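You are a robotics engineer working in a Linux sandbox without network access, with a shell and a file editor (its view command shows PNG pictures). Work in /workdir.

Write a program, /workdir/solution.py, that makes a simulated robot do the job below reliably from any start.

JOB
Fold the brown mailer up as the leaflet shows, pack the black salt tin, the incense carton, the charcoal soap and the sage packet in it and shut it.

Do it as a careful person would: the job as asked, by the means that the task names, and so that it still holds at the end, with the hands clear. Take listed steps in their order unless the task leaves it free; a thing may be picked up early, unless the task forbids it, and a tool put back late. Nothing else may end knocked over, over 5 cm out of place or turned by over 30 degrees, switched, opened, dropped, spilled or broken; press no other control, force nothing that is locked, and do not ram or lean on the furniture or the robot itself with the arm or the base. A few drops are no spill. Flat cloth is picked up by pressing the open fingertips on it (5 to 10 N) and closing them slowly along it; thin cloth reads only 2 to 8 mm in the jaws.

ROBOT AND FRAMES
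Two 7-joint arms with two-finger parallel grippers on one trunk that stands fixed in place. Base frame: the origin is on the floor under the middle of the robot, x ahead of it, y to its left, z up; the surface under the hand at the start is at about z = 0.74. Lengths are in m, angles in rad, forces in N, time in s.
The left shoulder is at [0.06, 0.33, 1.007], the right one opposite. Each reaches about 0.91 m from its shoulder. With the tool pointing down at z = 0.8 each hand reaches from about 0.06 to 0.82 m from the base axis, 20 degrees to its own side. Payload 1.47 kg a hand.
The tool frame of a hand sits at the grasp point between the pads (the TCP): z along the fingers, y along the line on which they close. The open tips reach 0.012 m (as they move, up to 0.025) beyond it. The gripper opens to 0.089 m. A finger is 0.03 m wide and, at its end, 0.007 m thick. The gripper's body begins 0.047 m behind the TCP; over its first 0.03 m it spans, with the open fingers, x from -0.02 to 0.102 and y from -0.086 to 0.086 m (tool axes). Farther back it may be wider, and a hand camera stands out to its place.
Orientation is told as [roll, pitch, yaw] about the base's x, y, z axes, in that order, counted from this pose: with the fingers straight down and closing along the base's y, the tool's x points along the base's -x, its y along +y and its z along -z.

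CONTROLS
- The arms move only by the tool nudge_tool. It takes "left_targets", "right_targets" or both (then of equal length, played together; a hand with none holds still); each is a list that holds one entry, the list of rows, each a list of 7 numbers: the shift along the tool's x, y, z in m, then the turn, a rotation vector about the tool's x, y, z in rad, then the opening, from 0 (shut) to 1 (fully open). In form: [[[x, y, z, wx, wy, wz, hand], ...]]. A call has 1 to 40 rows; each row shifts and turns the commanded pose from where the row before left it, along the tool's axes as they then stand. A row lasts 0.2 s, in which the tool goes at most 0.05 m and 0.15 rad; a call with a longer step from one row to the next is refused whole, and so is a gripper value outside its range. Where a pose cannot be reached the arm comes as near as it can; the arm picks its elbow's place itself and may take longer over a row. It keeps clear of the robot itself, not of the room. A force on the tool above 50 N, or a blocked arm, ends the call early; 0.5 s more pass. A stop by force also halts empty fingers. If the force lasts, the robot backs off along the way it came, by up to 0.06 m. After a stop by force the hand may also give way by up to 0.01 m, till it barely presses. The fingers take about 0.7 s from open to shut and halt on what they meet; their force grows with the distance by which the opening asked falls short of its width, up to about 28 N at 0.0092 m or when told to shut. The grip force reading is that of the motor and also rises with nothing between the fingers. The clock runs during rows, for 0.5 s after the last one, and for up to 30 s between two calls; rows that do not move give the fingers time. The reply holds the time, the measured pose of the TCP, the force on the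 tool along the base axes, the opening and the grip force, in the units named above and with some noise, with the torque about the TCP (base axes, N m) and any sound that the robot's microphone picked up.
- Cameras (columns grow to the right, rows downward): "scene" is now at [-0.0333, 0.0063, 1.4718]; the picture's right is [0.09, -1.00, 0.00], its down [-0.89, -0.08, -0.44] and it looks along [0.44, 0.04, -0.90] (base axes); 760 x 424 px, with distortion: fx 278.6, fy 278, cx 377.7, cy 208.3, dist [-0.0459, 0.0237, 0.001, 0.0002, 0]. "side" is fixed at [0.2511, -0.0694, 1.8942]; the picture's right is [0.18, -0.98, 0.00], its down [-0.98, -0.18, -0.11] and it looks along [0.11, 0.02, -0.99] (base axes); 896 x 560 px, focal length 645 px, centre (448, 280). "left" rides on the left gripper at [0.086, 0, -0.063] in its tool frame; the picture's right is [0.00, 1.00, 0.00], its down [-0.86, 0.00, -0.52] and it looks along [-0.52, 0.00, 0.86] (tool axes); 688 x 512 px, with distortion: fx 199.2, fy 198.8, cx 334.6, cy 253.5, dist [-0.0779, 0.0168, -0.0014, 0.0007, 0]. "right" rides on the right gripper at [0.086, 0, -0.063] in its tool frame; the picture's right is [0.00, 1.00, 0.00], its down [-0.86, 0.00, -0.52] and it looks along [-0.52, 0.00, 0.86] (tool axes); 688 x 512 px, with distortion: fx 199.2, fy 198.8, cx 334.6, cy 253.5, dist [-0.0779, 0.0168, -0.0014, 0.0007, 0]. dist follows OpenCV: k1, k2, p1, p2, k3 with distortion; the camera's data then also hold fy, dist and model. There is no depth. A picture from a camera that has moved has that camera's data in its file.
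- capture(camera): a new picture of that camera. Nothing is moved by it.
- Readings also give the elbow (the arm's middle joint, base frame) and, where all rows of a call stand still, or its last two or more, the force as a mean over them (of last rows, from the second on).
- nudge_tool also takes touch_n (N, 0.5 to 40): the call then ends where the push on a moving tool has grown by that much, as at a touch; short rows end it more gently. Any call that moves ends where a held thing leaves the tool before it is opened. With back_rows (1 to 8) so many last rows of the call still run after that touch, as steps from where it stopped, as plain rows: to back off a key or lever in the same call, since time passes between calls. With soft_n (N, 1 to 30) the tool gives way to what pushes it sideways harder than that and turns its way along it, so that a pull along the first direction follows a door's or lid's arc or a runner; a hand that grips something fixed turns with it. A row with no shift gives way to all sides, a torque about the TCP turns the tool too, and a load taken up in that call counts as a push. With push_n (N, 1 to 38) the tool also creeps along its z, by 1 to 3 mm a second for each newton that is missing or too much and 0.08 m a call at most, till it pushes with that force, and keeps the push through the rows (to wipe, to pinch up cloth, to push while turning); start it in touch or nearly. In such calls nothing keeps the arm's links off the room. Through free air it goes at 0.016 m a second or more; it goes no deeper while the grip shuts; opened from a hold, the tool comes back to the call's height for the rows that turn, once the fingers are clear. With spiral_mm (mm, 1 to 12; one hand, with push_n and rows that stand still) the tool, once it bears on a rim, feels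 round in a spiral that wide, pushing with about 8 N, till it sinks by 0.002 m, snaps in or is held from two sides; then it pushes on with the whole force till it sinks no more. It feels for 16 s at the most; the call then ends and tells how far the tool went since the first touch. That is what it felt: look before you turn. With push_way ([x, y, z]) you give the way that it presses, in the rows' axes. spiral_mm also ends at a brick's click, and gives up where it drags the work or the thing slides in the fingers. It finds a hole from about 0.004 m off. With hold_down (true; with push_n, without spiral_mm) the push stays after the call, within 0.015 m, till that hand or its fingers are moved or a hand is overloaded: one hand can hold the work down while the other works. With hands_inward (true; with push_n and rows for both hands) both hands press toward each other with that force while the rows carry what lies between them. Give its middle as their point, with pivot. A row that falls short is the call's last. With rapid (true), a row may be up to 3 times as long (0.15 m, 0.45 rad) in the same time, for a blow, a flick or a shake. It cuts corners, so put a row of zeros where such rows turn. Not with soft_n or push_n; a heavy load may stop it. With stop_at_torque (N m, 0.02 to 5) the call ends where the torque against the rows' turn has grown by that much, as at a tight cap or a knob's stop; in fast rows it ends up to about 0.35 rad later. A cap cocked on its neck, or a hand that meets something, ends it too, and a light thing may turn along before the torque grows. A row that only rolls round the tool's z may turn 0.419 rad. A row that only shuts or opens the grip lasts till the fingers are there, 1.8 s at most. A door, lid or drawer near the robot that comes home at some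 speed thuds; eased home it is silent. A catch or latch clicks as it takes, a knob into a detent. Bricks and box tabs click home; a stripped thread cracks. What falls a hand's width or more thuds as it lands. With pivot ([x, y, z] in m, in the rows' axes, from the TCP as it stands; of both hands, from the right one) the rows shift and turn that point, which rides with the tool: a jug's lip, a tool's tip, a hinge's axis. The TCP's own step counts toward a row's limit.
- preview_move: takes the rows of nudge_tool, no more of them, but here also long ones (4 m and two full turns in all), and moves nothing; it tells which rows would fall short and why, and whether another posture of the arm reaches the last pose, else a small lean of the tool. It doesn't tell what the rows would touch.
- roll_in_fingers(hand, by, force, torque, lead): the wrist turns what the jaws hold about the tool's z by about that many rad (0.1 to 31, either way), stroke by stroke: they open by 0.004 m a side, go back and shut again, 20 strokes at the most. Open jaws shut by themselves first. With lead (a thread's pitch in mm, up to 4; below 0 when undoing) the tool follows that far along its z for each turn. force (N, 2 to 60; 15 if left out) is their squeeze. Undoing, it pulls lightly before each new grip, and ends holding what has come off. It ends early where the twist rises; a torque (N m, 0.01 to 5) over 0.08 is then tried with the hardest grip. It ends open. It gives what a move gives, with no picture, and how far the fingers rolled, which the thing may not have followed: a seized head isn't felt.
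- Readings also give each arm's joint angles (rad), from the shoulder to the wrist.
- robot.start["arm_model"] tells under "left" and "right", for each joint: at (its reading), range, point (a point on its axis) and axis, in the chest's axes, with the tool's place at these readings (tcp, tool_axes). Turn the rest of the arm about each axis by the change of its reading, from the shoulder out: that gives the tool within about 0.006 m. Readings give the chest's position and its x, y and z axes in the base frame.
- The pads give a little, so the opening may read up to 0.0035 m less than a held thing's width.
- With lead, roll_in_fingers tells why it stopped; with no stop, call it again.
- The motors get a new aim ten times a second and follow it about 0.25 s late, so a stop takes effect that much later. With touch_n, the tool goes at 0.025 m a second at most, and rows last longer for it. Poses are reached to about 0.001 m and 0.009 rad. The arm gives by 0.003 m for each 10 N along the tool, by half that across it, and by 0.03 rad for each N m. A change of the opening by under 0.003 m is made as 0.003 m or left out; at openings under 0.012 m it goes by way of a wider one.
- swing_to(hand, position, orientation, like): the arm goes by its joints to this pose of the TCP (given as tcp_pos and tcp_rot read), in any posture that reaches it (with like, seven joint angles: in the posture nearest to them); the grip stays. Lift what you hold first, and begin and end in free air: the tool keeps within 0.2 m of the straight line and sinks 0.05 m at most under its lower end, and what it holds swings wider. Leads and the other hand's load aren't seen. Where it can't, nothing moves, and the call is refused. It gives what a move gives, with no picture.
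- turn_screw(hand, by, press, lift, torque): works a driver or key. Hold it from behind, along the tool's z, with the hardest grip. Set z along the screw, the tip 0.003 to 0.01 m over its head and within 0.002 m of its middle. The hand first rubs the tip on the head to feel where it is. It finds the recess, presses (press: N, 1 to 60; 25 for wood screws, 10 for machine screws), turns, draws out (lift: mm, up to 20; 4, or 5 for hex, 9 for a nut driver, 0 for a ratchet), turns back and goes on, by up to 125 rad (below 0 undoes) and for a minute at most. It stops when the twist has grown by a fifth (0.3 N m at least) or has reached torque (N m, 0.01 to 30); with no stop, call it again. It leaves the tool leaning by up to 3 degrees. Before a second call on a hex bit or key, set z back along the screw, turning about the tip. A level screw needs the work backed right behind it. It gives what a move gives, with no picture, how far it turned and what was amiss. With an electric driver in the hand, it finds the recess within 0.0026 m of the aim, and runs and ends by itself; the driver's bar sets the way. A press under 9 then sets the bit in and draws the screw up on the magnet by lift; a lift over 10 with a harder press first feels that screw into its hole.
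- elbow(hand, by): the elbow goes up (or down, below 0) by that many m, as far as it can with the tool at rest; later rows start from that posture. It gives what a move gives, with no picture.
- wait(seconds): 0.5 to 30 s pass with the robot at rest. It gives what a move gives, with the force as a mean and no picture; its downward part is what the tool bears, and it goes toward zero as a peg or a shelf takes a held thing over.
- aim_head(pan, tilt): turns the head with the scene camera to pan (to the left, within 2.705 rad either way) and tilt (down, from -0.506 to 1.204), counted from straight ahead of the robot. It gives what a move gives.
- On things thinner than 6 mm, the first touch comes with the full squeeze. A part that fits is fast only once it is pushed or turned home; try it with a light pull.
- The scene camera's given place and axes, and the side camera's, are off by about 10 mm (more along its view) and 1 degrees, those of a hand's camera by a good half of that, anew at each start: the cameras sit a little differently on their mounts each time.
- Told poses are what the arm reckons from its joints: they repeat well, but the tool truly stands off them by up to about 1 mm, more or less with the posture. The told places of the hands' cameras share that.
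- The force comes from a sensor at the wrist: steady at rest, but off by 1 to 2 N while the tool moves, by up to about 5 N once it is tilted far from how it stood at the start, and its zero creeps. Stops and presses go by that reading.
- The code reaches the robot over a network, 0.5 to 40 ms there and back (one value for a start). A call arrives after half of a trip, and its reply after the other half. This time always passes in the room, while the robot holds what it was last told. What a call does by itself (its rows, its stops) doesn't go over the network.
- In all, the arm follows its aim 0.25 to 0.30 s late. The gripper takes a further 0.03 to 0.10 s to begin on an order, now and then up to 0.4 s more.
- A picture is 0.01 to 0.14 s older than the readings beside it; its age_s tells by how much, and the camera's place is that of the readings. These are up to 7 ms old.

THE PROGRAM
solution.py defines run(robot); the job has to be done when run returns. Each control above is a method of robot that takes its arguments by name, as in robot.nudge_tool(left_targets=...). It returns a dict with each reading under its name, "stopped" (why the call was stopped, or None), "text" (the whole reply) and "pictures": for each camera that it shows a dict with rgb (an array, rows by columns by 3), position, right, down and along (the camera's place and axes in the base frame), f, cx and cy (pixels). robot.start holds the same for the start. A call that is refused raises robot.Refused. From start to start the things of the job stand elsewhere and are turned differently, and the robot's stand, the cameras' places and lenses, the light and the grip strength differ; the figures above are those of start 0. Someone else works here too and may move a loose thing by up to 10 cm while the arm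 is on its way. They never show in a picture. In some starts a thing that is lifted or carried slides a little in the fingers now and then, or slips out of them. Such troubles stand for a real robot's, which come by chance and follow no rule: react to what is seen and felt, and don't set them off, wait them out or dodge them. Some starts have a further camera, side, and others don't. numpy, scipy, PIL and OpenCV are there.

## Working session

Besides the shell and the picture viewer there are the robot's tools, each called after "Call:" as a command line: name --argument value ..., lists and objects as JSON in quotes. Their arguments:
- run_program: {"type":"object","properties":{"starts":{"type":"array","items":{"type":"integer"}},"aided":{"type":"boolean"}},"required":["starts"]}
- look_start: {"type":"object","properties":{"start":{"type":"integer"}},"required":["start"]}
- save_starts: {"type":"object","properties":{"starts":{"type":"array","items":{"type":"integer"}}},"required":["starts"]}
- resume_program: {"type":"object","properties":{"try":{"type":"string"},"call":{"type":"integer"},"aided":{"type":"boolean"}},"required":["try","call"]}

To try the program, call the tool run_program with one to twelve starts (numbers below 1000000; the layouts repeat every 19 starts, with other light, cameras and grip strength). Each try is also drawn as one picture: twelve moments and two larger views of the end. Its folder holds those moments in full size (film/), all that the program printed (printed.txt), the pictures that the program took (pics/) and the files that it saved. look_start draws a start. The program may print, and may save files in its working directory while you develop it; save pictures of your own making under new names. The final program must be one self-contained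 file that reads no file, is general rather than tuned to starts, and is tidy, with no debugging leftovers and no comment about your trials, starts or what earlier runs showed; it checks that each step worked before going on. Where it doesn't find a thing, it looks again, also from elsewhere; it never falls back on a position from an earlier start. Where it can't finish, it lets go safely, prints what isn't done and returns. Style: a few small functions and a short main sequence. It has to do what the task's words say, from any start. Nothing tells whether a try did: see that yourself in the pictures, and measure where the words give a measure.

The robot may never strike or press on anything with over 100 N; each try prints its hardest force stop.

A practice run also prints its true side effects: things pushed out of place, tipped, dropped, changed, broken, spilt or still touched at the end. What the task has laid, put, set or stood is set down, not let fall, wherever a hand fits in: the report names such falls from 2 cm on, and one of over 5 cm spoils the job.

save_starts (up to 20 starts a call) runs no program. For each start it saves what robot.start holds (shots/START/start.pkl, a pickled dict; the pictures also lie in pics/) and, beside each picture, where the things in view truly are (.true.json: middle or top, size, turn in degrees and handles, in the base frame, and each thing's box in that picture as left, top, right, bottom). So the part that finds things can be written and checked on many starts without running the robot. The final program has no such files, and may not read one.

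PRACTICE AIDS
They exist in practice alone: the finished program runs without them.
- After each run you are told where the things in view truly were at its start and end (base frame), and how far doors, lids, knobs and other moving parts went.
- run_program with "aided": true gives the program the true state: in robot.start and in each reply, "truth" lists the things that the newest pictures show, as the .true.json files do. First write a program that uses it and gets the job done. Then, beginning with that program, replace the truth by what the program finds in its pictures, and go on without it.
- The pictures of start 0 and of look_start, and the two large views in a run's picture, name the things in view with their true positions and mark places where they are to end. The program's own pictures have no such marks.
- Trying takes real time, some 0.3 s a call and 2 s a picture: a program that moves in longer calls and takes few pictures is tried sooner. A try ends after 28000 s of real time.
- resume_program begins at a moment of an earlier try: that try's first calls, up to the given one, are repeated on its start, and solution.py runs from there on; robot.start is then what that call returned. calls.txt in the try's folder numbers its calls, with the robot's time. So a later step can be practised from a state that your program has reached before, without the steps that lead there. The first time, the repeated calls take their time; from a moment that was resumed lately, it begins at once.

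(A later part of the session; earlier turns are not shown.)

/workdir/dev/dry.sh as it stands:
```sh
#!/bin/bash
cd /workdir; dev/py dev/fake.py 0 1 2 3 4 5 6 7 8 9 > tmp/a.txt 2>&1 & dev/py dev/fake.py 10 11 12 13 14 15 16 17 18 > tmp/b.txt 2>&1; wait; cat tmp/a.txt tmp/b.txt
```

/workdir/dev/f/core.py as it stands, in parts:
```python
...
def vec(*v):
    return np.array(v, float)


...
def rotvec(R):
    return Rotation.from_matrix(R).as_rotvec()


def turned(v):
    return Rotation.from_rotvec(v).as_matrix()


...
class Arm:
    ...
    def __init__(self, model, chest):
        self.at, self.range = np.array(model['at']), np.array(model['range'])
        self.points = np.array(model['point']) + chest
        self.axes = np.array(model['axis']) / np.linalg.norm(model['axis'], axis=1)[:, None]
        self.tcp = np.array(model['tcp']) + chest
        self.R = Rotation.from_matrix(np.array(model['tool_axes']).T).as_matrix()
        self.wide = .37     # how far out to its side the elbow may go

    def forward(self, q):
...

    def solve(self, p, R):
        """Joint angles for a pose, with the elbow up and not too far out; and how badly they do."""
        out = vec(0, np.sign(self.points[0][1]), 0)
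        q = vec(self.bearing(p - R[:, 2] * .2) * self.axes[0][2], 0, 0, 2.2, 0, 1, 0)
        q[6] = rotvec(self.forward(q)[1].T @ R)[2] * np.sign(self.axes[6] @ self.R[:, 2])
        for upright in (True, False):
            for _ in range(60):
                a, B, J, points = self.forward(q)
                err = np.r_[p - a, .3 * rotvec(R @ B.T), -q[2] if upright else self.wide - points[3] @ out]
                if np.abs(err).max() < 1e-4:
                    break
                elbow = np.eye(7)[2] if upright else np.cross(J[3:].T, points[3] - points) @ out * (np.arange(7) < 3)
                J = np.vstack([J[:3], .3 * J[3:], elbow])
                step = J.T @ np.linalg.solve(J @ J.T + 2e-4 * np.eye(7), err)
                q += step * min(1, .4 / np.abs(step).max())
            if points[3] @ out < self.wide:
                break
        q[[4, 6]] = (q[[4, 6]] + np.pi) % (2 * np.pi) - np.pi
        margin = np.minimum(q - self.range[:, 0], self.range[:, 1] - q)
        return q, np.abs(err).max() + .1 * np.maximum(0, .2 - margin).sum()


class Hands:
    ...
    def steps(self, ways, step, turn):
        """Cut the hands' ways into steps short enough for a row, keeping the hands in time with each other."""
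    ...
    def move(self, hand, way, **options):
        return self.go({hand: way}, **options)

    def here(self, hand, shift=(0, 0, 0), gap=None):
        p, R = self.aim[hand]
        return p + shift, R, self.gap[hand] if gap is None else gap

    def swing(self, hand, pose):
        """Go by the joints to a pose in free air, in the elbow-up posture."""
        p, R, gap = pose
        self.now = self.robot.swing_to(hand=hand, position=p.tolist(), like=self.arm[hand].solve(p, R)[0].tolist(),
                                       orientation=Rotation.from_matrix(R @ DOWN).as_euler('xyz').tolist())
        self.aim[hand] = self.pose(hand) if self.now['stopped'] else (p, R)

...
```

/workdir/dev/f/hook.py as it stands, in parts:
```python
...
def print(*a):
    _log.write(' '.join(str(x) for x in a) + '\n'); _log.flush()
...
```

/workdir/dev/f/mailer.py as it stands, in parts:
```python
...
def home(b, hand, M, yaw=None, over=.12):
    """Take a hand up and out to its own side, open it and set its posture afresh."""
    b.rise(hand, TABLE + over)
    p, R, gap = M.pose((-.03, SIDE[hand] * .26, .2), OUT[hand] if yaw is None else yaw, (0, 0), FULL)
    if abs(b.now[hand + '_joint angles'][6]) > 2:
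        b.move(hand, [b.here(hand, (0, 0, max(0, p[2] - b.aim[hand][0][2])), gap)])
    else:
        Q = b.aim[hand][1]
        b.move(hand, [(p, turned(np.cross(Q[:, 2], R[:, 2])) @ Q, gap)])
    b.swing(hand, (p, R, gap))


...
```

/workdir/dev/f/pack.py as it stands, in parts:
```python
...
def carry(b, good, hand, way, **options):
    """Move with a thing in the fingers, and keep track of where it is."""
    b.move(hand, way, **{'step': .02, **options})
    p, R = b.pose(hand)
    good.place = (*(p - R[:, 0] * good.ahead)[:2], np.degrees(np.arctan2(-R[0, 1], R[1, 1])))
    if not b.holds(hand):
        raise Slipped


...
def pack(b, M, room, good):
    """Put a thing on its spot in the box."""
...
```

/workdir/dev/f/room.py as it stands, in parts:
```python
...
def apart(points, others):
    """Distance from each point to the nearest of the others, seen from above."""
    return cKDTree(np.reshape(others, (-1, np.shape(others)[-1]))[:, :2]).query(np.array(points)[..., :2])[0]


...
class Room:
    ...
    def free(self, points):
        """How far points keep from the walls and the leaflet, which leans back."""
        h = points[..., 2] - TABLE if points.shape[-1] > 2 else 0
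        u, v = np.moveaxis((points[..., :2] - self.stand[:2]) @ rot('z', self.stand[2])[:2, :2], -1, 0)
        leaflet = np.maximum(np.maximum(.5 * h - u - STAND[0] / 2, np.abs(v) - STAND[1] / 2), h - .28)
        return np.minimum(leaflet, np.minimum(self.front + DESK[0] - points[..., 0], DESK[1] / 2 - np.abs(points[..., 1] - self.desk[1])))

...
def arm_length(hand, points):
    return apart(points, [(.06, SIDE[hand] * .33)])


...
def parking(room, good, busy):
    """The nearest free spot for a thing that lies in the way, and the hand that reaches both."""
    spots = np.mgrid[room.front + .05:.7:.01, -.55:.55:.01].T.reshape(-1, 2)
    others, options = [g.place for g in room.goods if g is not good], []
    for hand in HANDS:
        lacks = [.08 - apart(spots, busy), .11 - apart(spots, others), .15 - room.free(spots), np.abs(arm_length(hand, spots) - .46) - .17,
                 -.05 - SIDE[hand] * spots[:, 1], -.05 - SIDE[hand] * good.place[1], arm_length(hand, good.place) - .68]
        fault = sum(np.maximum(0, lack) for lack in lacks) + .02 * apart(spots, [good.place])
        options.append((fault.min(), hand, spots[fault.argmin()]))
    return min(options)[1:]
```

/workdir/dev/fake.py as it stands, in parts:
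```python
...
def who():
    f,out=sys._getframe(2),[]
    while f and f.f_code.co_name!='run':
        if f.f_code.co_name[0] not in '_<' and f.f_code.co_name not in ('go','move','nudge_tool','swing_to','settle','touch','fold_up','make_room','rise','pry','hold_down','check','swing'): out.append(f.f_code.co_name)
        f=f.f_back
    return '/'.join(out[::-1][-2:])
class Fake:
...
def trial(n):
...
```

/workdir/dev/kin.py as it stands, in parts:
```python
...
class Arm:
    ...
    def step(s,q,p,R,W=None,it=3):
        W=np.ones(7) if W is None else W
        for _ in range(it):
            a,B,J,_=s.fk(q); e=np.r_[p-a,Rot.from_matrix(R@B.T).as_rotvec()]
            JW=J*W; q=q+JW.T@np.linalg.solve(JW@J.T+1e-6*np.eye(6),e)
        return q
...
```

```bash
cd /workdir/dev/f; cat shut.py main.py hook.py cheat.py e.py; cat ../fake.py; cat ../res.py
```

```text
def hold_wall(b, hand, M):
    def at(z):
        return M.pose((-.03, SIDE[hand] * .09, z), SIDE[hand] * 5, (-8, 0))

    home(b, hand, M, SIDE[hand] * 40)
    b.move(hand, [at(.12)])
    b.settle(hand, at(.08))
    b.hold_down(hand, 35)
    M.look()


def fold_wing(b, hand, M):
    """Push a wing of the upright lid round, a little farther each time, till it stays square to the lid."""
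    s, name = SIDE[hand], hand + ' wing'

    def at(deg, z=.122):
        a, r = np.radians(deg), np.interp(deg, (0, 60), (.045, .042))
        give = np.interp(deg, (-30, 0, 30, 90, 150), (0, .008, .008, 0, -.007))
        return M.pose((.0563 - give - r * np.sin(a), s * (.082 + r * np.cos(a)), z), OUT[hand], (np.interp(deg, (20, 130), (0, -18)), s * 45))

    hold_wall(b, OTHER[hand], M)
    b.swing(hand, at(-40, .22))
    b.settle(hand, at(-40))
    b.move(hand, [at(t) for t in np.arange(-40, 45, 8)], step=.012)
    for last in (126, 132, 138, 144):
        if b.move(hand, [at(t) for t in [*np.linspace(45, last, 14), *[last] * 12, *np.linspace(last, 45, 10)]], step=.012, touch_n=16):
            raise Stuck(f'the {name} is caught')
        M.look({name: last - 45})
        if M.angles[name] > 85:
            break
    b.move(hand, [at(45, .2)])
    for hand in HANDS:
        home(b, hand, M)
    M.look()


def tuck_pose(M, lid, tuck, press=.002):
    """The pose that holds the lid and its tuck flap at these angles: on the flap's edge at first, then on its face."""
    def on_flap(down, out):
        a, c = np.radians(lid), np.radians(lid + tuck)
        return vec(.0563 - .1095 * np.sin(a) - down * np.sin(c) + out * np.cos(c), .0647 + .1095 * np.cos(a) + down * np.cos(c) + out * np.sin(c))

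    lean = np.interp(lid + tuck, (100, 150), (0, -10))
    if lid + tuck <= 90:
        u, z = on_flap(.056, .0015) + (.0017, -press)
    else:
        u, z = on_flap(.04, .0015 - press) + .0143 * vec(-np.cos(np.radians(lean)), np.sin(np.radians(lean)))
    return M.pose((u, 0, z), 0, (lean, 0), .03)


def back_stop(b, M):
    """Set the left fingertips behind the box, so that it can't be pushed away."""
    def at(u, v, z):
        return M.pose((u, v, z), 175, (30, 22))

    b.swing('left', at(.09, .22, .15))
    b.move('left', [at(.095, .17, .05)])
    b.settle('left', at(.09, 0, .035))
    b.move('left', [at(.071, 0, .035)], step=.01)
    return [at(.09, 0, .035), at(.095, .17, .05), at(.09, .22, .15)]


def shut(b, M):
    """Fold the tuck flap, ease the lid's crease, lead the flap in behind the front wall and press the lid home."""
    way_out = back_stop(b, M)
    M.look()
    b.swing('right', M.pose((-.03, -.2, .27), -20, (0, 0), .03))
    b.settle('right', tuck_pose(M, 1, 10, -.02))
    b.move('right', [tuck_pose(M, 1, 10, -.005)])
    b.touch('right', (0, 0, -.012), 4)
    way = [(1, 10), (3, 75), (50, 78), (70, 73), (83, 60), (50, 84), (52, 104), (59, 106), (64, 110), (68, 109)]
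    for p, q in zip(way, way[1:]):
        if b.move('right', [tuck_pose(M, *x) for x in np.linspace(p, q, 10)], step=.008, touch_n=25):
            raise Stuck('the lid is caught')
    b.move('right', [b.here('right', M.R @ vec(-.01, 0, .002))], step=.003)
    M.look({'lid': 66, 'tuck': 105})
    if M.angles['lid'] < 58:
        raise Stuck('the tuck flap did not go in')
    b.move('right', [M.pose((-.085, 0, .14), 0, (-10, 0), .03), M.pose((-.03, 0, .14), 0, (0, 0), .03)])
    b.move('right', [M.pose((-.035, 0, z), 0, (0, 0), .03) for z in (.1, .061)], touch_n=12)
    b.move('left', way_out)
    for hand in HANDS:
        home(b, hand, M, over=.17)
    M.look({'lid': 90, 'tuck': 90})


def run(robot):
    b = Hands(robot)
    views = survey(b)
    M = Mailer(b, calibrate(b, views))
    room = Room(views, M.place)
    for hand in HANDS:
        b.arm[hand].wide = DESK[1] / 2 + SIDE[hand] * room.desk[1] - .125
    for good in room.goods:
        good.place = room.find(good, views)
    make_room(b, M, room)
    M.place = calibrate(b, survey(b))
    fold_up(b, M)
    for good in room.goods:
        pack(b, M, room, good)
    for hand in HANDS:
        fold_wing(b, hand, M)
    shut(b, M)

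import json, time, pickle, sys
np.set_printoptions(suppress=True, precision=3, linewidth=200)
_log = open('log.txt', 'w'); _shots = open('shots.pk', 'wb'); _calls = open('calls.pk', 'wb')
def print(*a):
    _log.write(' '.join(str(x) for x in a) + '\n'); _log.flush()
TH, STATE = {}, {'n': 0, 'shots': 0, 'step': ''}
def _who():
    f, out = sys._getframe(2), []
    while f and f.f_code.co_name != 'run':
        if f.f_code.co_name[0] not in '_<' and f.f_code.co_name not in ('go', 'move', 'view', 'look', 'call'): out.append(f.f_code.co_name)
        f = f.f_back
    return '/'.join(out[::-1][-3:])
def _name(n): return {'front wall': 'front', 'back wall': 'back', 'tuck flap': 'tuck'}.get(n, n).replace('outer wall', 'wall').replace('wall top', 'rim').replace('inner wall', 'lining').replace('lid wing', 'wing')
class Loud:
    def __init__(self, robot): self.robot, self.start = robot, robot.start
    def __getattr__(self, name):
        def call(**k):
            STATE['n'] += 1
            r = getattr(self.robot, name)(**k)
            if name == 'capture':
                p = dict(r['pictures'][k['camera']]); rgb = p.pop('rgb'); T = {t['name']: t for t in r.get('truth') or []}; TH.update(T); STATE.setdefault('fresh', {}).update(T)
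                pickle.dump(dict(tag=_who(), hand=k['camera'], pic=p, png=cv2.imencode('.png', rgb)[1], truth=r.get('truth'), n=STATE['n'], now=STATE.get('now'),
                                 mount=STATE['b'].mount.get(k['camera'], np.zeros(6)).copy()), _shots); _shots.flush(); STATE['shots'] += 1
            elif 'chest axes' in r['text']:
                STATE['now'] = {k: v for k, v in r.items() if k.startswith(('left', 'right', 'time'))}
                pickle.dump(dict(n=STATE['n'], who=_who(), call=name, args=k, **STATE['now']), _calls); _calls.flush()
                for e in r['text'].split('chest axes')[1].split('\n')[1:]:
                    if not e.startswith(('head pan', 'stops so', 'hardest press')) and 'changed by as much' not in e and not ('touch_n' in k and 'touch' in e and 'touch' in _who()) and 'push_n' not in k or 'click' in e:
                        print('  #%d %s: %s' % (STATE['n'], _who(), e[:150]))
            return r
        return call
_init = Hands.__init__
def _hands(self, robot):
    STATE['b'] = self; _init(self, Loud(robot))
Hands.__init__ = _hands
_go = Hands.go
def _loud_go(self, *a, **k):
    r = _go(self, *a, **k)
    if r and ('limit' in self.now['stopped'] or 'blocked' in self.now['stopped']): raise RuntimeError(self.now['stopped'])
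    for h in HANDS:
        if h in a[0] and 'rise' not in _who() and 'settle' not in _who():
            e = 1000 * (self.pose(h)[0] - self.aim[h][0])
            if np.abs(e).max() > 6 and np.abs(self.force(h)).max() < 3: print('  SHORT', STATE['n'], _who(), h, self.pose(h)[0], np.round(e, 1), self.now[h + '_joint angles'])
    return r
Hands.go = _loud_go
def true_state(T):
    A = {_name(n[13:]): t['now'] for n, t in T.items() if 'now' in t}; m = T.get('brown mailer')
    return m and vec(*m['centre'][:2], (m['yaw'] + 270) % 360 - 180), A
def _short(n): return ''.join(w[0] for w in n.split()) if ' ' in n and n.split()[1] != 'wing' else n[0] + 'g' if ' ' in n else n
CHEAT = False
_look = Mailer.look
def _loud_look(self, *a, **k):
    STATE['fresh'] = {}; before = (self.place.copy(), dict(self.angles)); r = _look(self, *a, **k); n = STATE['n']
    if CHEAT and TH:
        for cam in ('side', 'scene'):
            if cam in self.b.robot.start['pictures'] or cam == 'scene' and 'brown mailer' not in STATE['fresh']:
                self.b.robot.capture(camera=cam); break
    p, A = true_state(STATE['fresh'])
    pickle.dump(dict(look=n, who=_who(), before=before, args=a, place=self.place.copy(), angles=dict(self.angles), true=(p, A), mount={h: m.copy() for h, m in self.b.mount.items()},
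        wide={h: self.b.arm[h].wide for h in HANDS}, room='room' in STATE and (STATE['room'].desk, STATE['room'].stand, [g.place for g in STATE['room'].goods])), _calls); _calls.flush()
    e = None if p is None else (self.place - p + (0, 0, 180)) % (1e9, 1e9, 360) - (0, 0, 180) if 0 else np.r_[(self.place - p)[:2] * 1e3, (self.place[2] - p[2] + 180) % 360 - 180]
    changed = [k for k in sorted(A) if abs(A[k] - before[1].get(k, 0)) > 3 or abs(A[k] - self.angles.get(k, 0)) > 4]
    print(n, _who(), self.place if e is None else 'e' + str(np.round(e, 1)), ' '.join('%s=%.0f/%.0f' % (_short(k), A[k], self.angles.get(k, 0)) for k in changed))
    for g in STATE['room'].goods if 'room' in STATE else []:
        t = STATE['fresh'].get(g.name)
        if t and g.place is not None and t['centre'][2] > .78: print('    held', g.name, np.round((np.array(t['centre']) - (*g.place[:2], .8285)) * 1e3, 1), t.get('tilt'))
    if CHEAT:
        if e is not None and (np.abs(e[:2]).max() > 2.5 or abs(e[2]) > 1.3): self.place = p; print('    cheat')
        self.angles.update({k: v for k, v in A.items() if k in self.angles or abs(v) > 2})
    return r
Mailer.look = _loud_look
_find = Room.find
def _loud_find(self, good, *a, **k):
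    r = _find(self, good, *a, **k); t = TH.get(good.name)
    if t and r is not None:
        print(STATE['n'], 'find', good.name, 'e', np.round(np.r_[(np.array(r[:2]) - t['centre'][:2]) * 1e3, 0 if good.round else (r[2] - t['yaw'] + (0 if 'sage' in good.name else 90)) % 180 - 90], 1))
    else: print(STATE['n'], 'find', good.name, r)
    return r
Room.find = _loud_find
def _noted(name):
    f = globals()[name]
    def _w(*a, **k):
        r = f(*a, **k); b = STATE['b']
        if name == 'calibrate': p = true_state(TH)[0]; print(STATE['n'], 'calibrate', r, p is not None and np.round((r - p) * (1e3, 1e3, 1), 1), [np.round(m * (1e3, 1e3, 1e3, 57, 57, 57), 1) for m in b.mount.values()])
        if name == 'pick': print(STATE['n'], 'pick', a[3].name, a[4], r, b.now[a[4] + '_opening'], b.now[a[4] + '_gripper_force'])
        if name == 'look_inside': print(STATE['n'], 'inside', a[3].name, r)
        if name == 'slide': print(STATE['n'], 'slide', a[1], a[2][0], a[2][-1])
        if name == 'pry_once' and not r: print(STATE['n'], 'pry slipped')
        if name == 'work_place': print('work', r, 'desk', a[0].desk, 'stand', a[0].stand)
        return r
    globals()[name] = _w
for _n in ('look_inside', 'calibrate', 'pick', 'slide', 'pry_once', 'work_place'): _noted(_n)
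OLD = {}
def ang(b, tag='', cams=('side',)):
    STATE['fresh'] = {}
    for c in cams:
        b.robot.capture(camera=c if c in b.robot.start['pictures'] or c in HANDS else 'scene')
    p, A = true_state(STATE['fresh'])
    for w, e in (('back', 1), ('front', -1)):
        for s in HANDS:
            t = STATE['fresh'].get('brown mailer %s %s ear' % (s, w))
            if t and w not in A and abs(t['axis'][2]) > .01:
                a = np.array(t['axis']) * np.sign(t['axis'][2]); A[w] = np.degrees(np.arctan2(a[2], a[0] * e))
    print(STATE['n'], tag, '' if p is None or np.abs((p - OLD.get(0, 0)) / (1, 1, 1000)).max() < .0015 else OLD.update({0: p}) or p, ' '.join('%s=%.1f' % (_short(k), A[k]) for k in sorted(A) if abs(A[k] - OLD.get(k, 0)) > .5)); OLD.update(A)
    return p, A
def resume(robot):
    b = Hands(robot); S = RESUME; STATE['n'] = S['n']
    for h in HANDS: b.mount[h][:] = S['mount'][h]; b.arm[h].wide = S['wide'][h]
    M = Mailer(b, S['place']); M.angles = dict(S['angles']); room = None
    if S.get('room'):
        room = Room.__new__(Room); room.desk, room.stand = map(np.array, S['room'][:2]); room.front = room.desk[0] - DESK[0] / 2; room.goods = goods(); STATE['room'] = room
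        for g, p in zip(room.goods, S['room'][2]): g.place = None if p is None else np.array(p)
    return b, M, room
_rinit = Room.__init__
def _room(self, *a): STATE['room'] = self; _rinit(self, *a)
Room.__init__ = _room
CHEAT = True
def run(robot):
    b, M, room = resume(robot); hand = 'left'; s = 1
    def at(d, z, gap=0., lean=0, yaw=0):
        return M.pose((-.008, s * (.0932 + d), z), s * yaw, (0, s * lean), gap, -s)
    def say(t): ang(b, '%s o%.1f gf%.1f F%s' % (t, b.now['left_opening'] * 1e3, b.now['left_gripper_force'], b.force(hand)), ('right', 'left', 'side'))
    def pinch(gap, z): return at(min(.0015 - gap, -.0032 - gap / 2), z, gap)
    b.move(hand, [at(-.028, .015, .032)])
    b.move(hand, [pinch(gap, .015) for gap in np.arange(.03, .011, -.003)]); say(12)
    b.move(hand, [pinch(.009, .015)] * 4); say(9)
    b.move(hand, [pinch(.006, .014)] * 6); say(6)
    for z in (.012, .01, .008, .006, .004):
        b.move(hand, [pinch(.006, z)] * 3); say(z)
    b.move(hand, [pinch(.006, .009)] + [pinch(.018, .009)] * 4); say('open')
    b.move(hand, [at(-.0185, .009, .03)] * 2)
    b.rise(hand, TABLE + .11); say('up')
    b.settle(hand, at(-.004, .08))
    b.hold_down(hand, 20); say('pressed')
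import pickle, sys, numpy as np, box
src=''.join(open('/workdir/dev/f/%s.py'%f).read() for f in 'core frame see room mailer pack fold shut main'.split())
exec(compile(src,'sol','exec'))
np.set_printoptions(suppress=True,precision=2,linewidth=200)
L=pickle.load(open('/workdir/tmp/layouts.pkl','rb'))
_G={}
def cloud(p,R,g):
    k=round(g,2)
    if k not in _G: _G[k]=np.vstack([v[::7] for v in box.gripper(min(k,FULL)).values()])
    return _G[k]@R.T+p
def who():
    f,out=sys._getframe(2),[]
    while f and f.f_code.co_name!='run':
        if f.f_code.co_name[0] not in '_<' and f.f_code.co_name not in ('go','move','nudge_tool','swing_to','settle','touch','fold_up','make_room','rise','pry','hold_down','check','swing'): out.append(f.f_code.co_name)
        f=f.f_back
    return '/'.join(out[::-1][-2:])
class Fake:
    class Refused(Exception): pass
    def __init__(s,n):
        s.start=pickle.load(open('/workdir/shots/%d/start.pkl'%n,'rb')); s.A={h:Arm(s.start['arm_model'][h],np.array(s.start['chest position'])) for h in HANDS}
        s.q={h:np.array(s.start[h+'_joint angles']) for h in HANDS}; s.g={h:FULL for h in HANDS}; s.aim={h:s.A[h].forward(s.q[h])[:2] for h in HANDS}; s.worst={}; s.low=[]; s.t=0; s.n=0
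    def note(s,k,v,h):
        key=(k,who()+':'+h[0]); s.worst[key]=min(s.worst.get(key,9),v)
    def check(s,h):
        p,R,J,pts=s.A[h].forward(s.q[h]); X=cloud(p,R,s.g[h]); q=s.q[h]
        s.note('room',s.room.free(X).min(),h); s.note('elbow',(.615-np.abs(pts[3:6,1]-s.room.desk[1])-(.115,.08,.08)).min(),h)
        m=np.minimum(q-s.A[h].range[:,0],s.A[h].range[:,1]-q); s.note('j%d'%(m.argmin()+1),m.min(),h); s.note('ik',-np.linalg.norm(p-s.aim[h][0]),h)
        o=OTHER[h]; Y=cloud(*s.A[o].forward(s.q[o])[:2],s.g[o])
        if np.linalg.norm(p-Y[0])<.35: s.note('hands',cKDTree(Y).query(X)[0].min(),h)
        lo=X[X[:,2]<TABLE+.028]; w=who()
        if len(lo) and not any(k in w for k in('pick','set_down','park','pack','carry','hover')):
            if s.M is not None and 'slide' not in w: s.low.append((lo[::3]-s.M.point(0,0,0))@s.M.R)
            for g in s.room.goods:
                if g.place is not None: s.note('goods',apart(lo,placed(along(g.outline,.01)[0],g.place)).min(),h)
    def reply(s,stopped=None):
        s.n+=1; r={'stopped':stopped,'heard':'click'}
        for h in HANDS:
            p,R=s.A[h].forward(s.q[h])[:2]; z=p[2]+R[2,2]*reach(s.g[h])-TABLE
            r.update({h+'_tcp_pos':p,h+'_tcp_rot':Rotation.from_matrix(R@DOWN).as_euler('xyz'),h+'_force':[0,0,max(0,(.003-z)*2400)],h+'_opening':s.g[h]+.001,h+'_joint angles':s.q[h],h+'_gripper_force':13})
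        return r
    def nudge_tool(s,touch_n=None,**k):
        T={h:k[h+'_targets'][0] for h in HANDS if h+'_targets' in k}; s.t+=.5
        for i in range(len(list(T.values())[0])):
            s.t+=.2
            for h,rows in T.items():
                r=np.array(rows[i]); assert np.linalg.norm(r[:3])<=.05 and np.linalg.norm(r[3:6])<=.15,(who(),r)
                p,R=s.aim[h]; P,Q=s.aim[h]=p+R@r[:3],R@turned(r[3:6]); s.g[h]=r[6]*FULL
                if np.abs(r[:6]).max()<1e-7: continue
                for _ in range(3):
                    a,B,J,pts=s.A[h].forward(s.q[h]); s.q[h]=s.q[h]+J.T@np.linalg.solve(J@J.T+1e-5*np.eye(6),np.r_[P-a,rotvec(Q@B.T)])
                s.check(h)
        if touch_n:
            for h in T:
                p,R=s.aim[h]; z=p[2]+R[2,2]*reach(s.g[h])-TABLE
                if z<.002:
                    P=p+(0,0,.002-z); s.aim[h]=P,R
                    for _ in range(3):
                        a,B,J,pts=s.A[h].forward(s.q[h]); s.q[h]=s.q[h]+J.T@np.linalg.solve(J@J.T+1e-5*np.eye(6),np.r_[P-a,rotvec(R@B.T)])
                    if h==list(T)[-1]: return s.reply('touch')
        return s.reply()
    def swing_to(s,hand,position,orientation,like):
        q0=s.q[hand].copy(); s.t+=2
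        for t in np.linspace(0,1,14)[1:]:
            s.q[hand]=q0+(np.array(like)-q0)*t; s.aim[hand]=s.A[hand].forward(s.q[hand])[:2]; s.check(hand)
        s.note('ik',-np.linalg.norm(s.aim[hand][0]-position),hand)
        return s.reply()
    def wait(s,seconds): return s.reply()
def trial(n):
    p,desk,stand,G=L[n]; F=Fake(n); F.M=None
    R=Room.__new__(Room); R.desk=desk.copy(); R.desk[0]=np.round((desk[0]-.29)/.05)*.05+.29; R.front=R.desk[0]-.29; R.stand=stand+(R.desk[0]-desk[0],0,0)*np.array([.5,0,0]); R.goods=goods(); F.room=R
    state={'p':p.copy()}; g=globals()
    Hands.view=lambda s,h:None
    def init(s,*a): s.__dict__=R.__dict__
    Room.__init__=init
    Room.find=lambda s,good,*a,**k: tuple(G[good.name] if good.place is None else good.place)
    def look(s,e=(),*a,**k):
        s.angles.update(e); F.M=s
        if 'wing' in who(): s.angles.update({'left wing':88,'right wing':88})
    Mailer.look=look
    def search(v,a,pl,sp):
        if 'calibrate' not in who()+sys._getframe(1).f_code.co_name: state['p']=pl
        return state['p']
    g['search_mailer']=search; g['fit_mailer']=lambda v,p,a,*x,**k:(p,a,0,0)
    g['pry']=lambda *a:pry_once(*a)
    if 'patch' in g: patch(F)
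    run(F)
    lim={'room':.012,'elbow':.01,'joint':.12,'ik':-.002,'goods':.015,'hands':.0015}
    print(n,'t %d n %d'%(F.t,F.n),' '.join('%s[%s]=%.0f'%(*k,v*1e3) for k,v in F.worst.items() if v<lim.get(k[0],.1)),flush=True)
    return F
if __name__=='__main__':
    for n in map(int,sys.argv[1:]): F=trial(n)
    pickle.dump(np.vstack(F.low),open('/workdir/tmp/low.pkl','wb'))
"""res.py RUN N [fit] -> dev/f/state.py with the state at the last look up to call N"""
from calls import *
run,n=sys.argv[1],int(sys.argv[2]); L=[c for c in stream('/workdir/runs/%s/calls.pk'%run) if 'look' in c and c['look']<=n]
A={}
for c in L: A.update({k:v for k,v in c['true'][1].items() if abs(v)>2 or k in A})
c=L[-1]; li=lambda x:None if x is None else np.round(x,5).tolist()
fit=len(sys.argv)>3
S=dict(n=n,mount={h:li(m) for h,m in c['mount'].items()},wide={h:float(c.get('wide',{}).get(h,.45)) for h in HANDS},place=li(c['place'] if fit or c['true'][0] is None else c['true'][0]),
  angles={k:float(v) for k,v in (c['angles'] if fit else {**c['angles'],**A}).items()},room=c.get('room') and (li(c['room'][0]),li(c['room'][1]),[li(p) for p in c['room'][2]]))
open('/workdir/dev/f/state.py','w').write('RESUME = %r\n'%S); print(c['look'],c['who'],S['place'],{k:round(v) for k,v in S['angles'].items()})
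```

```bash
cd /workdir; dev/py dev/fake.py 1 2>&1 | tail -8; ls runs | tail -12; cat dev/l.sh; cat dev/calls.py; cat dev/sh.py
```

```text
1 t 789 n 470 
064_start1
065_start1
066_start1
067_start0
067_start9
068_start0
069_start0
070_start1
070_start10
070_start4
071_start1
072_start1
#!/bin/bash
cd /workdir/runs; n=$(ls -d [0-9]* | sort | tail -1 | cut -d_ -f1); for d in ${1:-$n}_*; do echo "== $d"; cut -c1-${W:-200} $d/log.txt | grep -v "${V:-held thing left}" | tail -${T:-200}; done
import pickle, sys, numpy as np
np.set_printoptions(suppress=True, precision=3, linewidth=220)
src=''.join(open('/workdir/dev/f/%s.py'%f).read() for f in 'core frame see'.split()); exec(src)
def stream(p):
    out=[]
    with open(p,'rb') as f:
        while True:
            try: out.append(pickle.load(f))
            except Exception: return out
def pose(c,h): return np.array(c[h+'_tcp_pos']), Rotation.from_euler('xyz', c[h+'_tcp_rot']).as_matrix() @ DOWN
if __name__=='__main__':
    run,a,b=sys.argv[1],int(sys.argv[2]),int(sys.argv[3]); hands=sys.argv[4] if len(sys.argv)>4 else 'lr'; M=Frame((0,0,0))
    for c in stream('/workdir/runs/%s/calls.pk'%run):
        if 'look' in c:
            if c['true'][0] is not None: M=Frame(c['true'][0])
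            if a<=c['look']<=b: print('  look',c['look'],c['true'][0],{k:round(v) for k,v in c['true'][1].items() if abs(v)>2})
        elif a<=c['n']<=b:
            s='%d %s %s'%(c['n'],c['who'].split('/')[-1],c['call'][:2])
            for h in HANDS:
                if h[0] in hands:
                    g=c[h+'_opening']; s+=' |%s tip%s g%.0f F%s'%(h[0],np.round(M.tip(pose(c,h),g)*1e3,1),g*1e3,np.round(M.R.T@c[h+'_force'],1))
                    if 'j' in hands: s+=' q'+str(np.round(c[h+'_joint angles'],2))
            print(s)
import sys
from calls import *
def load(run):
    S=stream('/workdir/runs/%s/shots.pk'%run)
    for s in S: s['pic']['rgb']=cv2.imdecode(s['png'],1)
    return S
def looks(run): return [c for c in stream('/workdir/runs/%s/calls.pk'%run) if 'look' in c]
def draw(im,view,place,angles,col,k=1):
    for n,(R,t) in panels(place,angles).items():
        P=view.project(EDGES[n][0]@R.T+t); cv2.polylines(im,[np.round(((P+.5)*k-.5)*16).astype(np.int32)],True,col,1,cv2.LINE_AA,4)
def tile(ims,n=2):
    ims=list(ims)
    while len(ims)%n: ims.append(np.zeros_like(ims[0]))
    return np.vstack([np.hstack(ims[i:i+n]) for i in range(0,len(ims),n)])
def save(im,p='/workdir/tmp/v.png'): cv2.imwrite(p,im[...,::-1])
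if __name__=='__main__':
    ims=[]
    for a in sys.argv[1:]:
        run,ns=a.split(':'); S=load(run)
        for n in ns.split(','):
            for s in S:
                if s['n']==int(n):
                    im=s['pic']['rgb'].copy()
                    if im.shape[:2]!=(512,688): im=cv2.resize(im,(688,512))
                    cv2.putText(im,'%s %s %s'%(run,n,s['hand']),(5,18),0,.6,(255,0,0),2); ims.append(im)
    save(tile(ims,2 if len(ims)<=4 else 3))
```

```bash
cd /workdir; time dev/dry.sh 2>&1 | cut -c1-250
```

```text
0 t 790 n 470 room[survey:r]=5 j4[front_wall:l]=93 j4[front_ear:l]=16 room[back_ear:r]=9
1 t 789 n 470 
2 t 811 n 486 elbow[pick/hover:l]=10 elbow[slide:l]=10 elbow[front_ear:l]=10
3 t 788 n 470 elbow[pick/hover:l]=10 elbow[front_ear:l]=10
Traceback (most recent call last):
  File "/workdir/dev/fake.py", line 91, in <module>
    for n in map(int,sys.argv[1:]): F=trial(n)
                                      ~~~~~^^^
  File "/workdir/dev/fake.py", line 86, in trial
    run(F)
    ~~~^^^
  File "sol", line 1088, in run
  File "sol", line 639, in make_room
Stuck: there is no room to fold the mailer
10 t 839 n 498 elbow[survey:l]=10 elbow[home:l]=-4 elbow[front_wall/home:l]=-1 elbow[front_ear:l]=10
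Traceback (most recent call last):
  File "/workdir/dev/fake.py", line 91, in <module>
    for n in map(int,sys.argv[1:]): F=trial(n)
                                      ~~~~~^^^
  File "/workdir/dev/fake.py", line 86, in trial
    run(F)
    ~~~^^^
  File "sol", line 1088, in run
  File "sol", line 639, in make_room
Stuck: there is no room to fold the mailer
real	0m23.078s
user	0m31.641s
sys	0m0.091s
```

```bash
cd /workdir; python3 - <<'E'
import re
p='dev/f/room.py'; s=open(p).read()
s=s.replace("""        lacks = [.08 - apart(spots, busy), .11 - apart(spots, others), .15 - room.free(spots), np.abs(arm_length(hand, spots) - .46) - .17,""",
"""        lacks = [3 * (.08 - apart(spots, busy)), .11 - apart(spots, others), .14 - room.free(spots), np.abs(arm_length(hand, spots) - .48) - .15,""")
open(p,'w').write(s)
p='dev/f/main.py'; s=open(p).read()
s=s.replace("room.desk[1] - .125","room.desk[1] - .155")
open(p,'w').write(s)
E
sed -i "s/'elbow':.01,/'elbow':.02,/" dev/fake.py; time dev/dry.sh 2>&1 | cut -c1-300
```

```text
0 t 790 n 470 room[survey:r]=5 j4[front_wall:l]=93 j4[front_ear:l]=16 room[back_ear:r]=9
1 t 789 n 470 
2 t 812 n 486 
3 t 788 n 470 
4 t 787 n 470 elbow[survey:l]=15 elbow[home:l]=19 elbow[front_wall/home:l]=16
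5 t 805 n 486 
6 t 756 n 454 j4[pack/pick:r]=77 j4[bring/carry:r]=82
7 t 784 n 470 
8 t 789 n 470 j7[front_wall:l]=91 j4[pack/bring:l]=90
9 t 782 n 470 
10 t 840 n 498 elbow[survey:l]=15 elbow[home:l]=17 elbow[front_wall/home:l]=-1 elbow[back_ear/home:l]=14
11 t 812 n 486 
12 t 810 n 486 
13 t 782 n 470 
14 t 813 n 484 elbow[survey:l]=5 elbow[home:l]=8 elbow[set_down/carry:l]=16 elbow[front_wall/home:l]=-10 elbow[back_ear:l]=16 elbow[back_ear/home:l]=10 elbow[pack/pick:l]=15
15 t 832 n 502 
16 t 836 n 500 
17 t 780 n 470 
18 t 834 n 500 
real	0m51.807s
user	1m40.858s
sys	0m0.245s
```

```bash
cd /workdir; python3 - <<'E'
p='dev/f/core.py'; s=open(p).read()
s=s.replace("""        self.wide = .37     # how far out to its side the elbow may go
""","""        self.out = vec(0, np.sign(self.points[0][1]), 0)
        self.wide = .33     # how far out to its side the elbow may go
""")
s=s.replace('''    def solve(self, p, R):
        """Joint angles for a pose, with the elbow up and not too far out; and how badly they do."""
        out = vec(0, np.sign(self.points[0][1]), 0)
''','''    def elbows(self, q, poses):
        """How far out the elbow is at each of these poses, if rows lead the arm through them."""
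        for p, R, _ in poses:
            for _ in range(2):
                a, B, J, points = self.forward(q)
                q = q + J.T @ np.linalg.solve(J @ J.T + 1e-4 * np.eye(6), np.r_[p - a, rotvec(R @ B.T)])
            yield points[3] @ self.out

    def solve(self, p, R, wide=np.inf):
        """Joint angles for a pose, with the elbow up and not too far out; and how badly they do."""
        out, wide = self.out, min(wide, self.wide)
''')
s=s.replace("else self.wide - points[3] @ out]","else wide - points[3] @ out]").replace("if points[3] @ out < self.wide:","if points[3] @ out < wide:")
s=s.replace('''    def swing(self, hand, pose):''','''    def travel(self, hand, way, **options):
        """A long move from free air; the elbow is first drawn in if it would stray toward the wall."""
        arm, poses = self.arm[hand], [self.here(hand)] + [step[0] for step in self.steps({hand: way}, .04, .13)]
        elbows = list(arm.elbows(np.array(self.now[hand + '_joint angles']), poses))
        if max(elbows) > arm.wide + .012:
            self.swing(hand, poses[0], elbows[0] + arm.wide - max(elbows))
        return self.move(hand, way, **options)

    def swing(self, hand, pose, wide=np.inf):''')
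s=s.replace("like=self.arm[hand].solve(p, R)[0]","like=self.arm[hand].solve(p, R, wide)[0]")
open(p,'w').write(s)
p='dev/f/mailer.py'; s=open(p).read()
s=s.replace("        b.move(hand, [(p, turned(np.cross","        b.travel(hand, [(p, turned(np.cross")
open(p,'w').write(s)
p='dev/f/pack.py'; s=open(p).read()
s=s.replace("    b.move(hand, way, **{'step': .02, **options})","    b.travel(hand, way, **{'step': .02, **options})")
open(p,'w').write(s)
E
sed -i "s/'hold_down','check','swing')/'hold_down','check','swing','travel')/" dev/fake.py
sed -i "s/q0=s.q\[hand\].copy(); s.t+=2/q0=s.q[hand].copy(); s.t+=2\n        if sys._getframe(2).f_code.co_name=='travel': s.note('tuck',-np.abs(like-q0).max(),hand)/" dev/fake.py
time dev/dry.sh 2>&1 | cut -c1-300
```

```text
0 t 792 n 470 room[survey:r]=5 j4[front_wall:l]=93 j4[front_ear:l]=16 room[back_ear:r]=9
1 t 790 n 470 
2 t 813 n 486 
3 t 789 n 470 
4 t 789 n 470 elbow[front_wall/home:l]=16
5 t 806 n 486 
6 t 757 n 454 j4[pack/pick:r]=77 j4[bring/carry:r]=82
7 t 786 n 470 
8 t 790 n 470 j7[front_wall:l]=91 j4[pack/bring:l]=90
9 t 783 n 470 
10 t 847 n 501 elbow[home:l]=-73 tuck[home:l]=-637 elbow[front_wall/home:l]=-1 tuck[back_ear/home:l]=-264
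11 t 814 n 486 
12 t 811 n 486 
13 t 783 n 470 
14 t 822 n 488 elbow[survey:l]=11 elbow[set_down/carry:l]=16 tuck[home:l]=-159 elbow[front_wall/home:l]=-10 elbow[back_ear:l]=16 tuck[back_ear/home:l]=-307 elbow[back_ear/home:l]=18 tuck[side_up/home:l]=-164 elbow[pack/pick:l]=15 tuck[bring/carry:l]=-193
15 t 833 n 502 
16 t 838 n 500 
17 t 781 n 470 
18 t 835 n 500 
real	0m56.762s
user	1m49.285s
sys	0m0.199s
```

```bash
cd /workdir; cat > tmp/dbg.py <<'E'
import sys; sys.argv=['x']
exec(open('/workdir/dev/fake.py').read().split("if __name__")[0])
_c=Fake.check
def check(s,h):
    _c(s,h)
    p,R,J,pts=s.A[h].forward(s.q[h]); m=(.615-np.abs(pts[3:6,1]-s.room.desk[1])-(.115,.08,.08))
    if h=='left' and m.min()<.012: print(s.n,who(),sys._getframe(1).f_code.co_name,p,s.q[h],pts[3],m*1e3)
Fake.check=check
trial(10); trial(14)
E
dev/py tmp/dbg.py 2>&1 | cut -c1-170 | head -60
```

```text
57 home nudge_tool [0.45 0.23 0.94] [ 0.98 -0.27 -0.69  2.33 -0.2   1.03  1.98] [0.07 0.38 1.3 ] [  3.68 156.44 156.44]
57 home nudge_tool [0.42 0.26 0.95] [ 0.93 -0.4  -0.67  2.41 -0.28  1.07  2.01] [0.04 0.41 1.29] [-26.79 131.97 131.97]
57 home nudge_tool [0.4  0.28 0.95] [ 0.87 -0.54 -0.64  2.49 -0.35  1.12  2.03] [0.01 0.44 1.28] [-52.41 108.71 108.71]
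57 home nudge_tool [0.37 0.3  0.95] [ 0.81 -0.67 -0.62  2.56 -0.4   1.18  2.03] [-0.02  0.46  1.26] [-72.78  86.61  86.61]
58 home swing_to [0.37 0.3  0.96] [ 0.75 -0.66 -0.57  2.56 -0.37  1.17  2.  ] [-0.03  0.45  1.27] [-64.19  88.02  88.02]
58 home swing_to [0.37 0.3  0.96] [ 0.7  -0.65 -0.52  2.56 -0.34  1.17  1.97] [-0.03  0.44  1.27] [-55.37  89.69  89.69]
58 home swing_to [0.37 0.3  0.96] [ 0.64 -0.64 -0.48  2.57 -0.31  1.16  1.94] [-0.03  0.43  1.27] [-46.37  91.57  91.57]
58 home swing_to [0.37 0.3  0.96] [ 0.59 -0.63 -0.43  2.57 -0.28  1.16  1.92] [-0.04  0.42  1.27] [-37.21  93.62  93.62]
58 home swing_to [0.37 0.3  0.96] [ 0.53 -0.62 -0.38  2.57 -0.25  1.15  1.89] [-0.04  0.41  1.27] [-27.95  95.8   95.8 ]
58 home swing_to [0.37 0.3  0.96] [ 0.48 -0.61 -0.33  2.57 -0.21  1.14  1.86] [-0.04  0.4   1.28] [-18.64  98.05  98.05]
58 home swing_to [0.37 0.3  0.96] [ 0.42 -0.6  -0.29  2.57 -0.18  1.14  1.83] [-0.05  0.39  1.28] [ -9.3  100.35 100.35]
58 home swing_to [0.37 0.3  0.96] [ 0.37 -0.59 -0.24  2.57 -0.15  1.13  1.81] [-0.05  0.38  1.28] [  0.   102.63 102.63]
58 home swing_to [0.37 0.3  0.96] [ 0.32 -0.58 -0.19  2.57 -0.12  1.12  1.78] [-0.05  0.38  1.28] [  9.24 104.88 104.88]
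72 home nudge_tool [0.4  0.28 0.95] [ 0.44 -0.42 -0.26  2.49 -0.12  1.07  1.83] [-0.    0.37  1.29] [ 11.58 123.51 123.51]
72 home nudge_tool [0.37 0.3  0.95] [ 0.4  -0.56 -0.27  2.58 -0.16  1.11  1.81] [-0.04  0.39  1.28] [ -1.86 102.06 102.06]
73 home swing_to [0.37 0.3  0.95] [ 0.38 -0.56 -0.25  2.58 -0.15  1.11  1.8 ] [-0.04  0.38  1.28] [  1.68 102.83 102.83]
73 home swing_to [0.37 0.3  0.95] [ 0.35 -0.56 -0.23  2.58 -0.13  1.11  1.79] [-0.04  0.38  1.28] [  5.23 103.61 103.61]
73 home swing_to [0.37 0.3  0.95] [ 0.33 -0.55 -0.21  2.58 -0.12  1.11  1.78] [-0.04  0.38  1.28] [  8.8  104.41 104.41]
134 front_wall/home nudge_tool [0.37 0.11 0.92] [ 0.81 -0.37 -0.12  2.59 -0.25  0.77  2.43] [0.03 0.38 1.3 ] [  9.38 254.23 254.23]
134 front_wall/home nudge_tool [0.37 0.11 0.95] [ 0.82 -0.42 -0.12  2.53 -0.24  0.87  2.42] [0.02 0.39 1.3 ] [ -0.61 255.12 255.12]
135 front_wall/home swing_to [0.37 0.12 0.95] [ 0.76 -0.42 -0.11  2.54 -0.22  0.89  2.36] [0.01 0.38 1.3 ] [  0.4  244.39 244.39]
135 front_wall/home swing_to [0.37 0.14 0.95] [ 0.7  -0.43 -0.1   2.54 -0.2   0.91  2.3 ] [0.01 0.38 1.29] [  1.83 233.52 233.52]
135 front_wall/home swing_to [0.38 0.16 0.95] [ 0.65 -0.44 -0.09  2.54 -0.18  0.93  2.24] [0.   0.38 1.29] [  3.68 222.53 222.53]
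135 front_wall/home swing_to [0.38 0.17 0.95] [ 0.59 -0.45 -0.08  2.55 -0.16  0.94  2.19] [-0.    0.38  1.29] [  5.96 211.46 211.46]
135 front_wall/home swing_to [0.38 0.19 0.95] [ 0.54 -0.46 -0.07  2.55 -0.15  0.96  2.13] [-0.01  0.38  1.29] [  8.65 200.34 200.34]
135 front_wall/home swing_to [0.38 0.2  0.95] [ 0.48 -0.47 -0.06  2.56 -0.13  0.98  2.07] [-0.01  0.37  1.29] [ 11.77 189.19 189.19]
10 t 847 n 501 elbow[home:l]=-73 tuck[home:l]=-637 elbow[front_wall/home:l]=-1 tuck[back_ear/home:l]=-264
0 survey nudge_tool [0.62 0.24 1.02] [-0.48  0.41  0.81  1.48 -0.3   1.38 -2.79] [0.21 0.36 1.26] [ 10.61 145.79 145.79]
119 front_wall/home nudge_tool [0.37 0.11 0.92] [ 0.81 -0.37 -0.12  2.59 -0.25  0.77  2.43] [0.03 0.38 1.3 ] [ -0.4  244.27 244.27]
119 front_wall/home nudge_tool [0.37 0.11 0.95] [ 0.81 -0.42 -0.12  2.53 -0.24  0.87  2.42] [0.02 0.39 1.3 ] [-10.39 245.15 245.15]
120 front_wall/home swing_to [0.37 0.12 0.95] [ 0.76 -0.42 -0.1   2.54 -0.22  0.89  2.36] [0.01 0.38 1.3 ] [ -9.15 234.46 234.46]
120 front_wall/home swing_to [0.37 0.14 0.95] [ 0.7  -0.43 -0.09  2.54 -0.2   0.91  2.3 ] [0.01 0.38 1.29] [ -7.45 223.62 223.62]
120 front_wall/home swing_to [0.38 0.16 0.95] [ 0.64 -0.44 -0.08  2.54 -0.18  0.93  2.24] [-0.    0.38  1.29] [ -5.31 212.69 212.69]
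120 front_wall/home swing_to [0.38 0.17 0.95] [ 0.58 -0.45 -0.07  2.55 -0.16  0.94  2.18] [-0.01  0.38  1.29] [ -2.71 201.68 201.68]
120 front_wall/home swing_to [0.38 0.19 0.95] [ 0.53 -0.46 -0.06  2.55 -0.14  0.96  2.12] [-0.01  0.37  1.29] [  0.34 190.63 190.63]
120 front_wall/home swing_to [0.38 0.2  0.95] [ 0.47 -0.47 -0.05  2.56 -0.12  0.98  2.06] [-0.02  0.37  1.29] [  3.83 179.56 179.56]
120 front_wall/home swing_to [0.38 0.22 0.95] [ 0.41 -0.48 -0.04  2.56 -0.1   0.99  2.  ] [-0.02  0.37  1.29] [  7.77 168.5  168.5 ]
14 t 822 n 488 elbow[survey:l]=11 elbow[set_down/carry:l]=16 tuck[home:l]=-159 elbow[front_wall/home:l]=-10 elbow[back_ear:l]=16 tuck[back_ear/home:l]=-307 elbow[back_ear
```

```bash
cd /workdir; python3 - <<'E'
p='dev/f/core.py'; s=open(p).read()
a=s.index('    def travel('); e=s.index('    def swing(')
s=s[:a]+'''    def travel(self, hand, way, **options):
        """A long move through free air; by short swings where rows would let the elbow stray toward the wall."""
        arm, poses = self.arm[hand], [step[0] for step in self.steps({hand: way}, .04, .13)]
        if max(arm.elbows(np.array(self.now[hand + '_joint angles']), poses)) > arm.wide + .015:
            for pose in poses:
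                self.swing(hand, pose)
            way = way[-1:]
        return self.move(hand, way, **options)

'''+s[e:]
s=s.replace("def swing(self, hand, pose, wide=np.inf):","def swing(self, hand, pose):").replace("solve(p, R, wide)[0]","solve(p, R)[0]")
s=s.replace("def solve(self, p, R, wide=np.inf):","def solve(self, p, R):").replace("        out, wide = self.out, min(wide, self.wide)\n","        out, wide = self.out, self.wide\n")
open(p,'w').write(s)
p='dev/f/mailer.py'; s=open(p).read()
s=s.replace("        b.move(hand, [b.here(hand, (0, 0, max(0, p[2]","        b.travel(hand, [b.here(hand, (0, 0, max(0, p[2]")
open(p,'w').write(s)
p='dev/f/pack.py'; s=open(p).read()
s=s.replace("    b.travel(hand, way, **{'step': .02, **options})","    (b.move if options else b.travel)(hand, way, **{'step': .02, **options})")
open(p,'w').write(s)
E
time dev/dry.sh 2>&1 | cut -c1-400
```

```text
0 t 792 n 470 room[survey:r]=5 j4[front_wall:l]=93 j4[front_ear:l]=16 room[back_ear:r]=9
1 t 790 n 470 
2 t 813 n 486 
3 t 789 n 470 
4 t 794 n 473 tuck[front_wall/home:l]=-105
5 t 806 n 486 
6 t 757 n 454 j4[pack/pick:r]=77 j4[bring/carry:r]=82
7 t 786 n 470 
8 t 795 n 473 j7[front_wall:l]=91 tuck[front_wall/home:l]=-121 j4[pack/bring:l]=90
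9 t 783 n 470 
10 t 863 n 510 tuck[home:l]=-117 tuck[front_wall/home:l]=-252 tuck[back_ear/home:l]=-255
11 t 814 n 486 
12 t 811 n 486 
13 t 783 n 470 
14 t 829 n 492 elbow[survey:l]=11 elbow[set_down/carry:l]=16 tuck[home:l]=-123 tuck[front_wall/home:l]=-388 elbow[back_ear:l]=16 tuck[back_ear/home:l]=-291 elbow[back_ear/home:l]=17 elbow[pack/pick:l]=15
15 t 833 n 502 
16 t 838 n 500 
17 t 781 n 470 
18 t 835 n 500 
real	0m43.219s
user	1m24.315s
sys	0m0.147s
```

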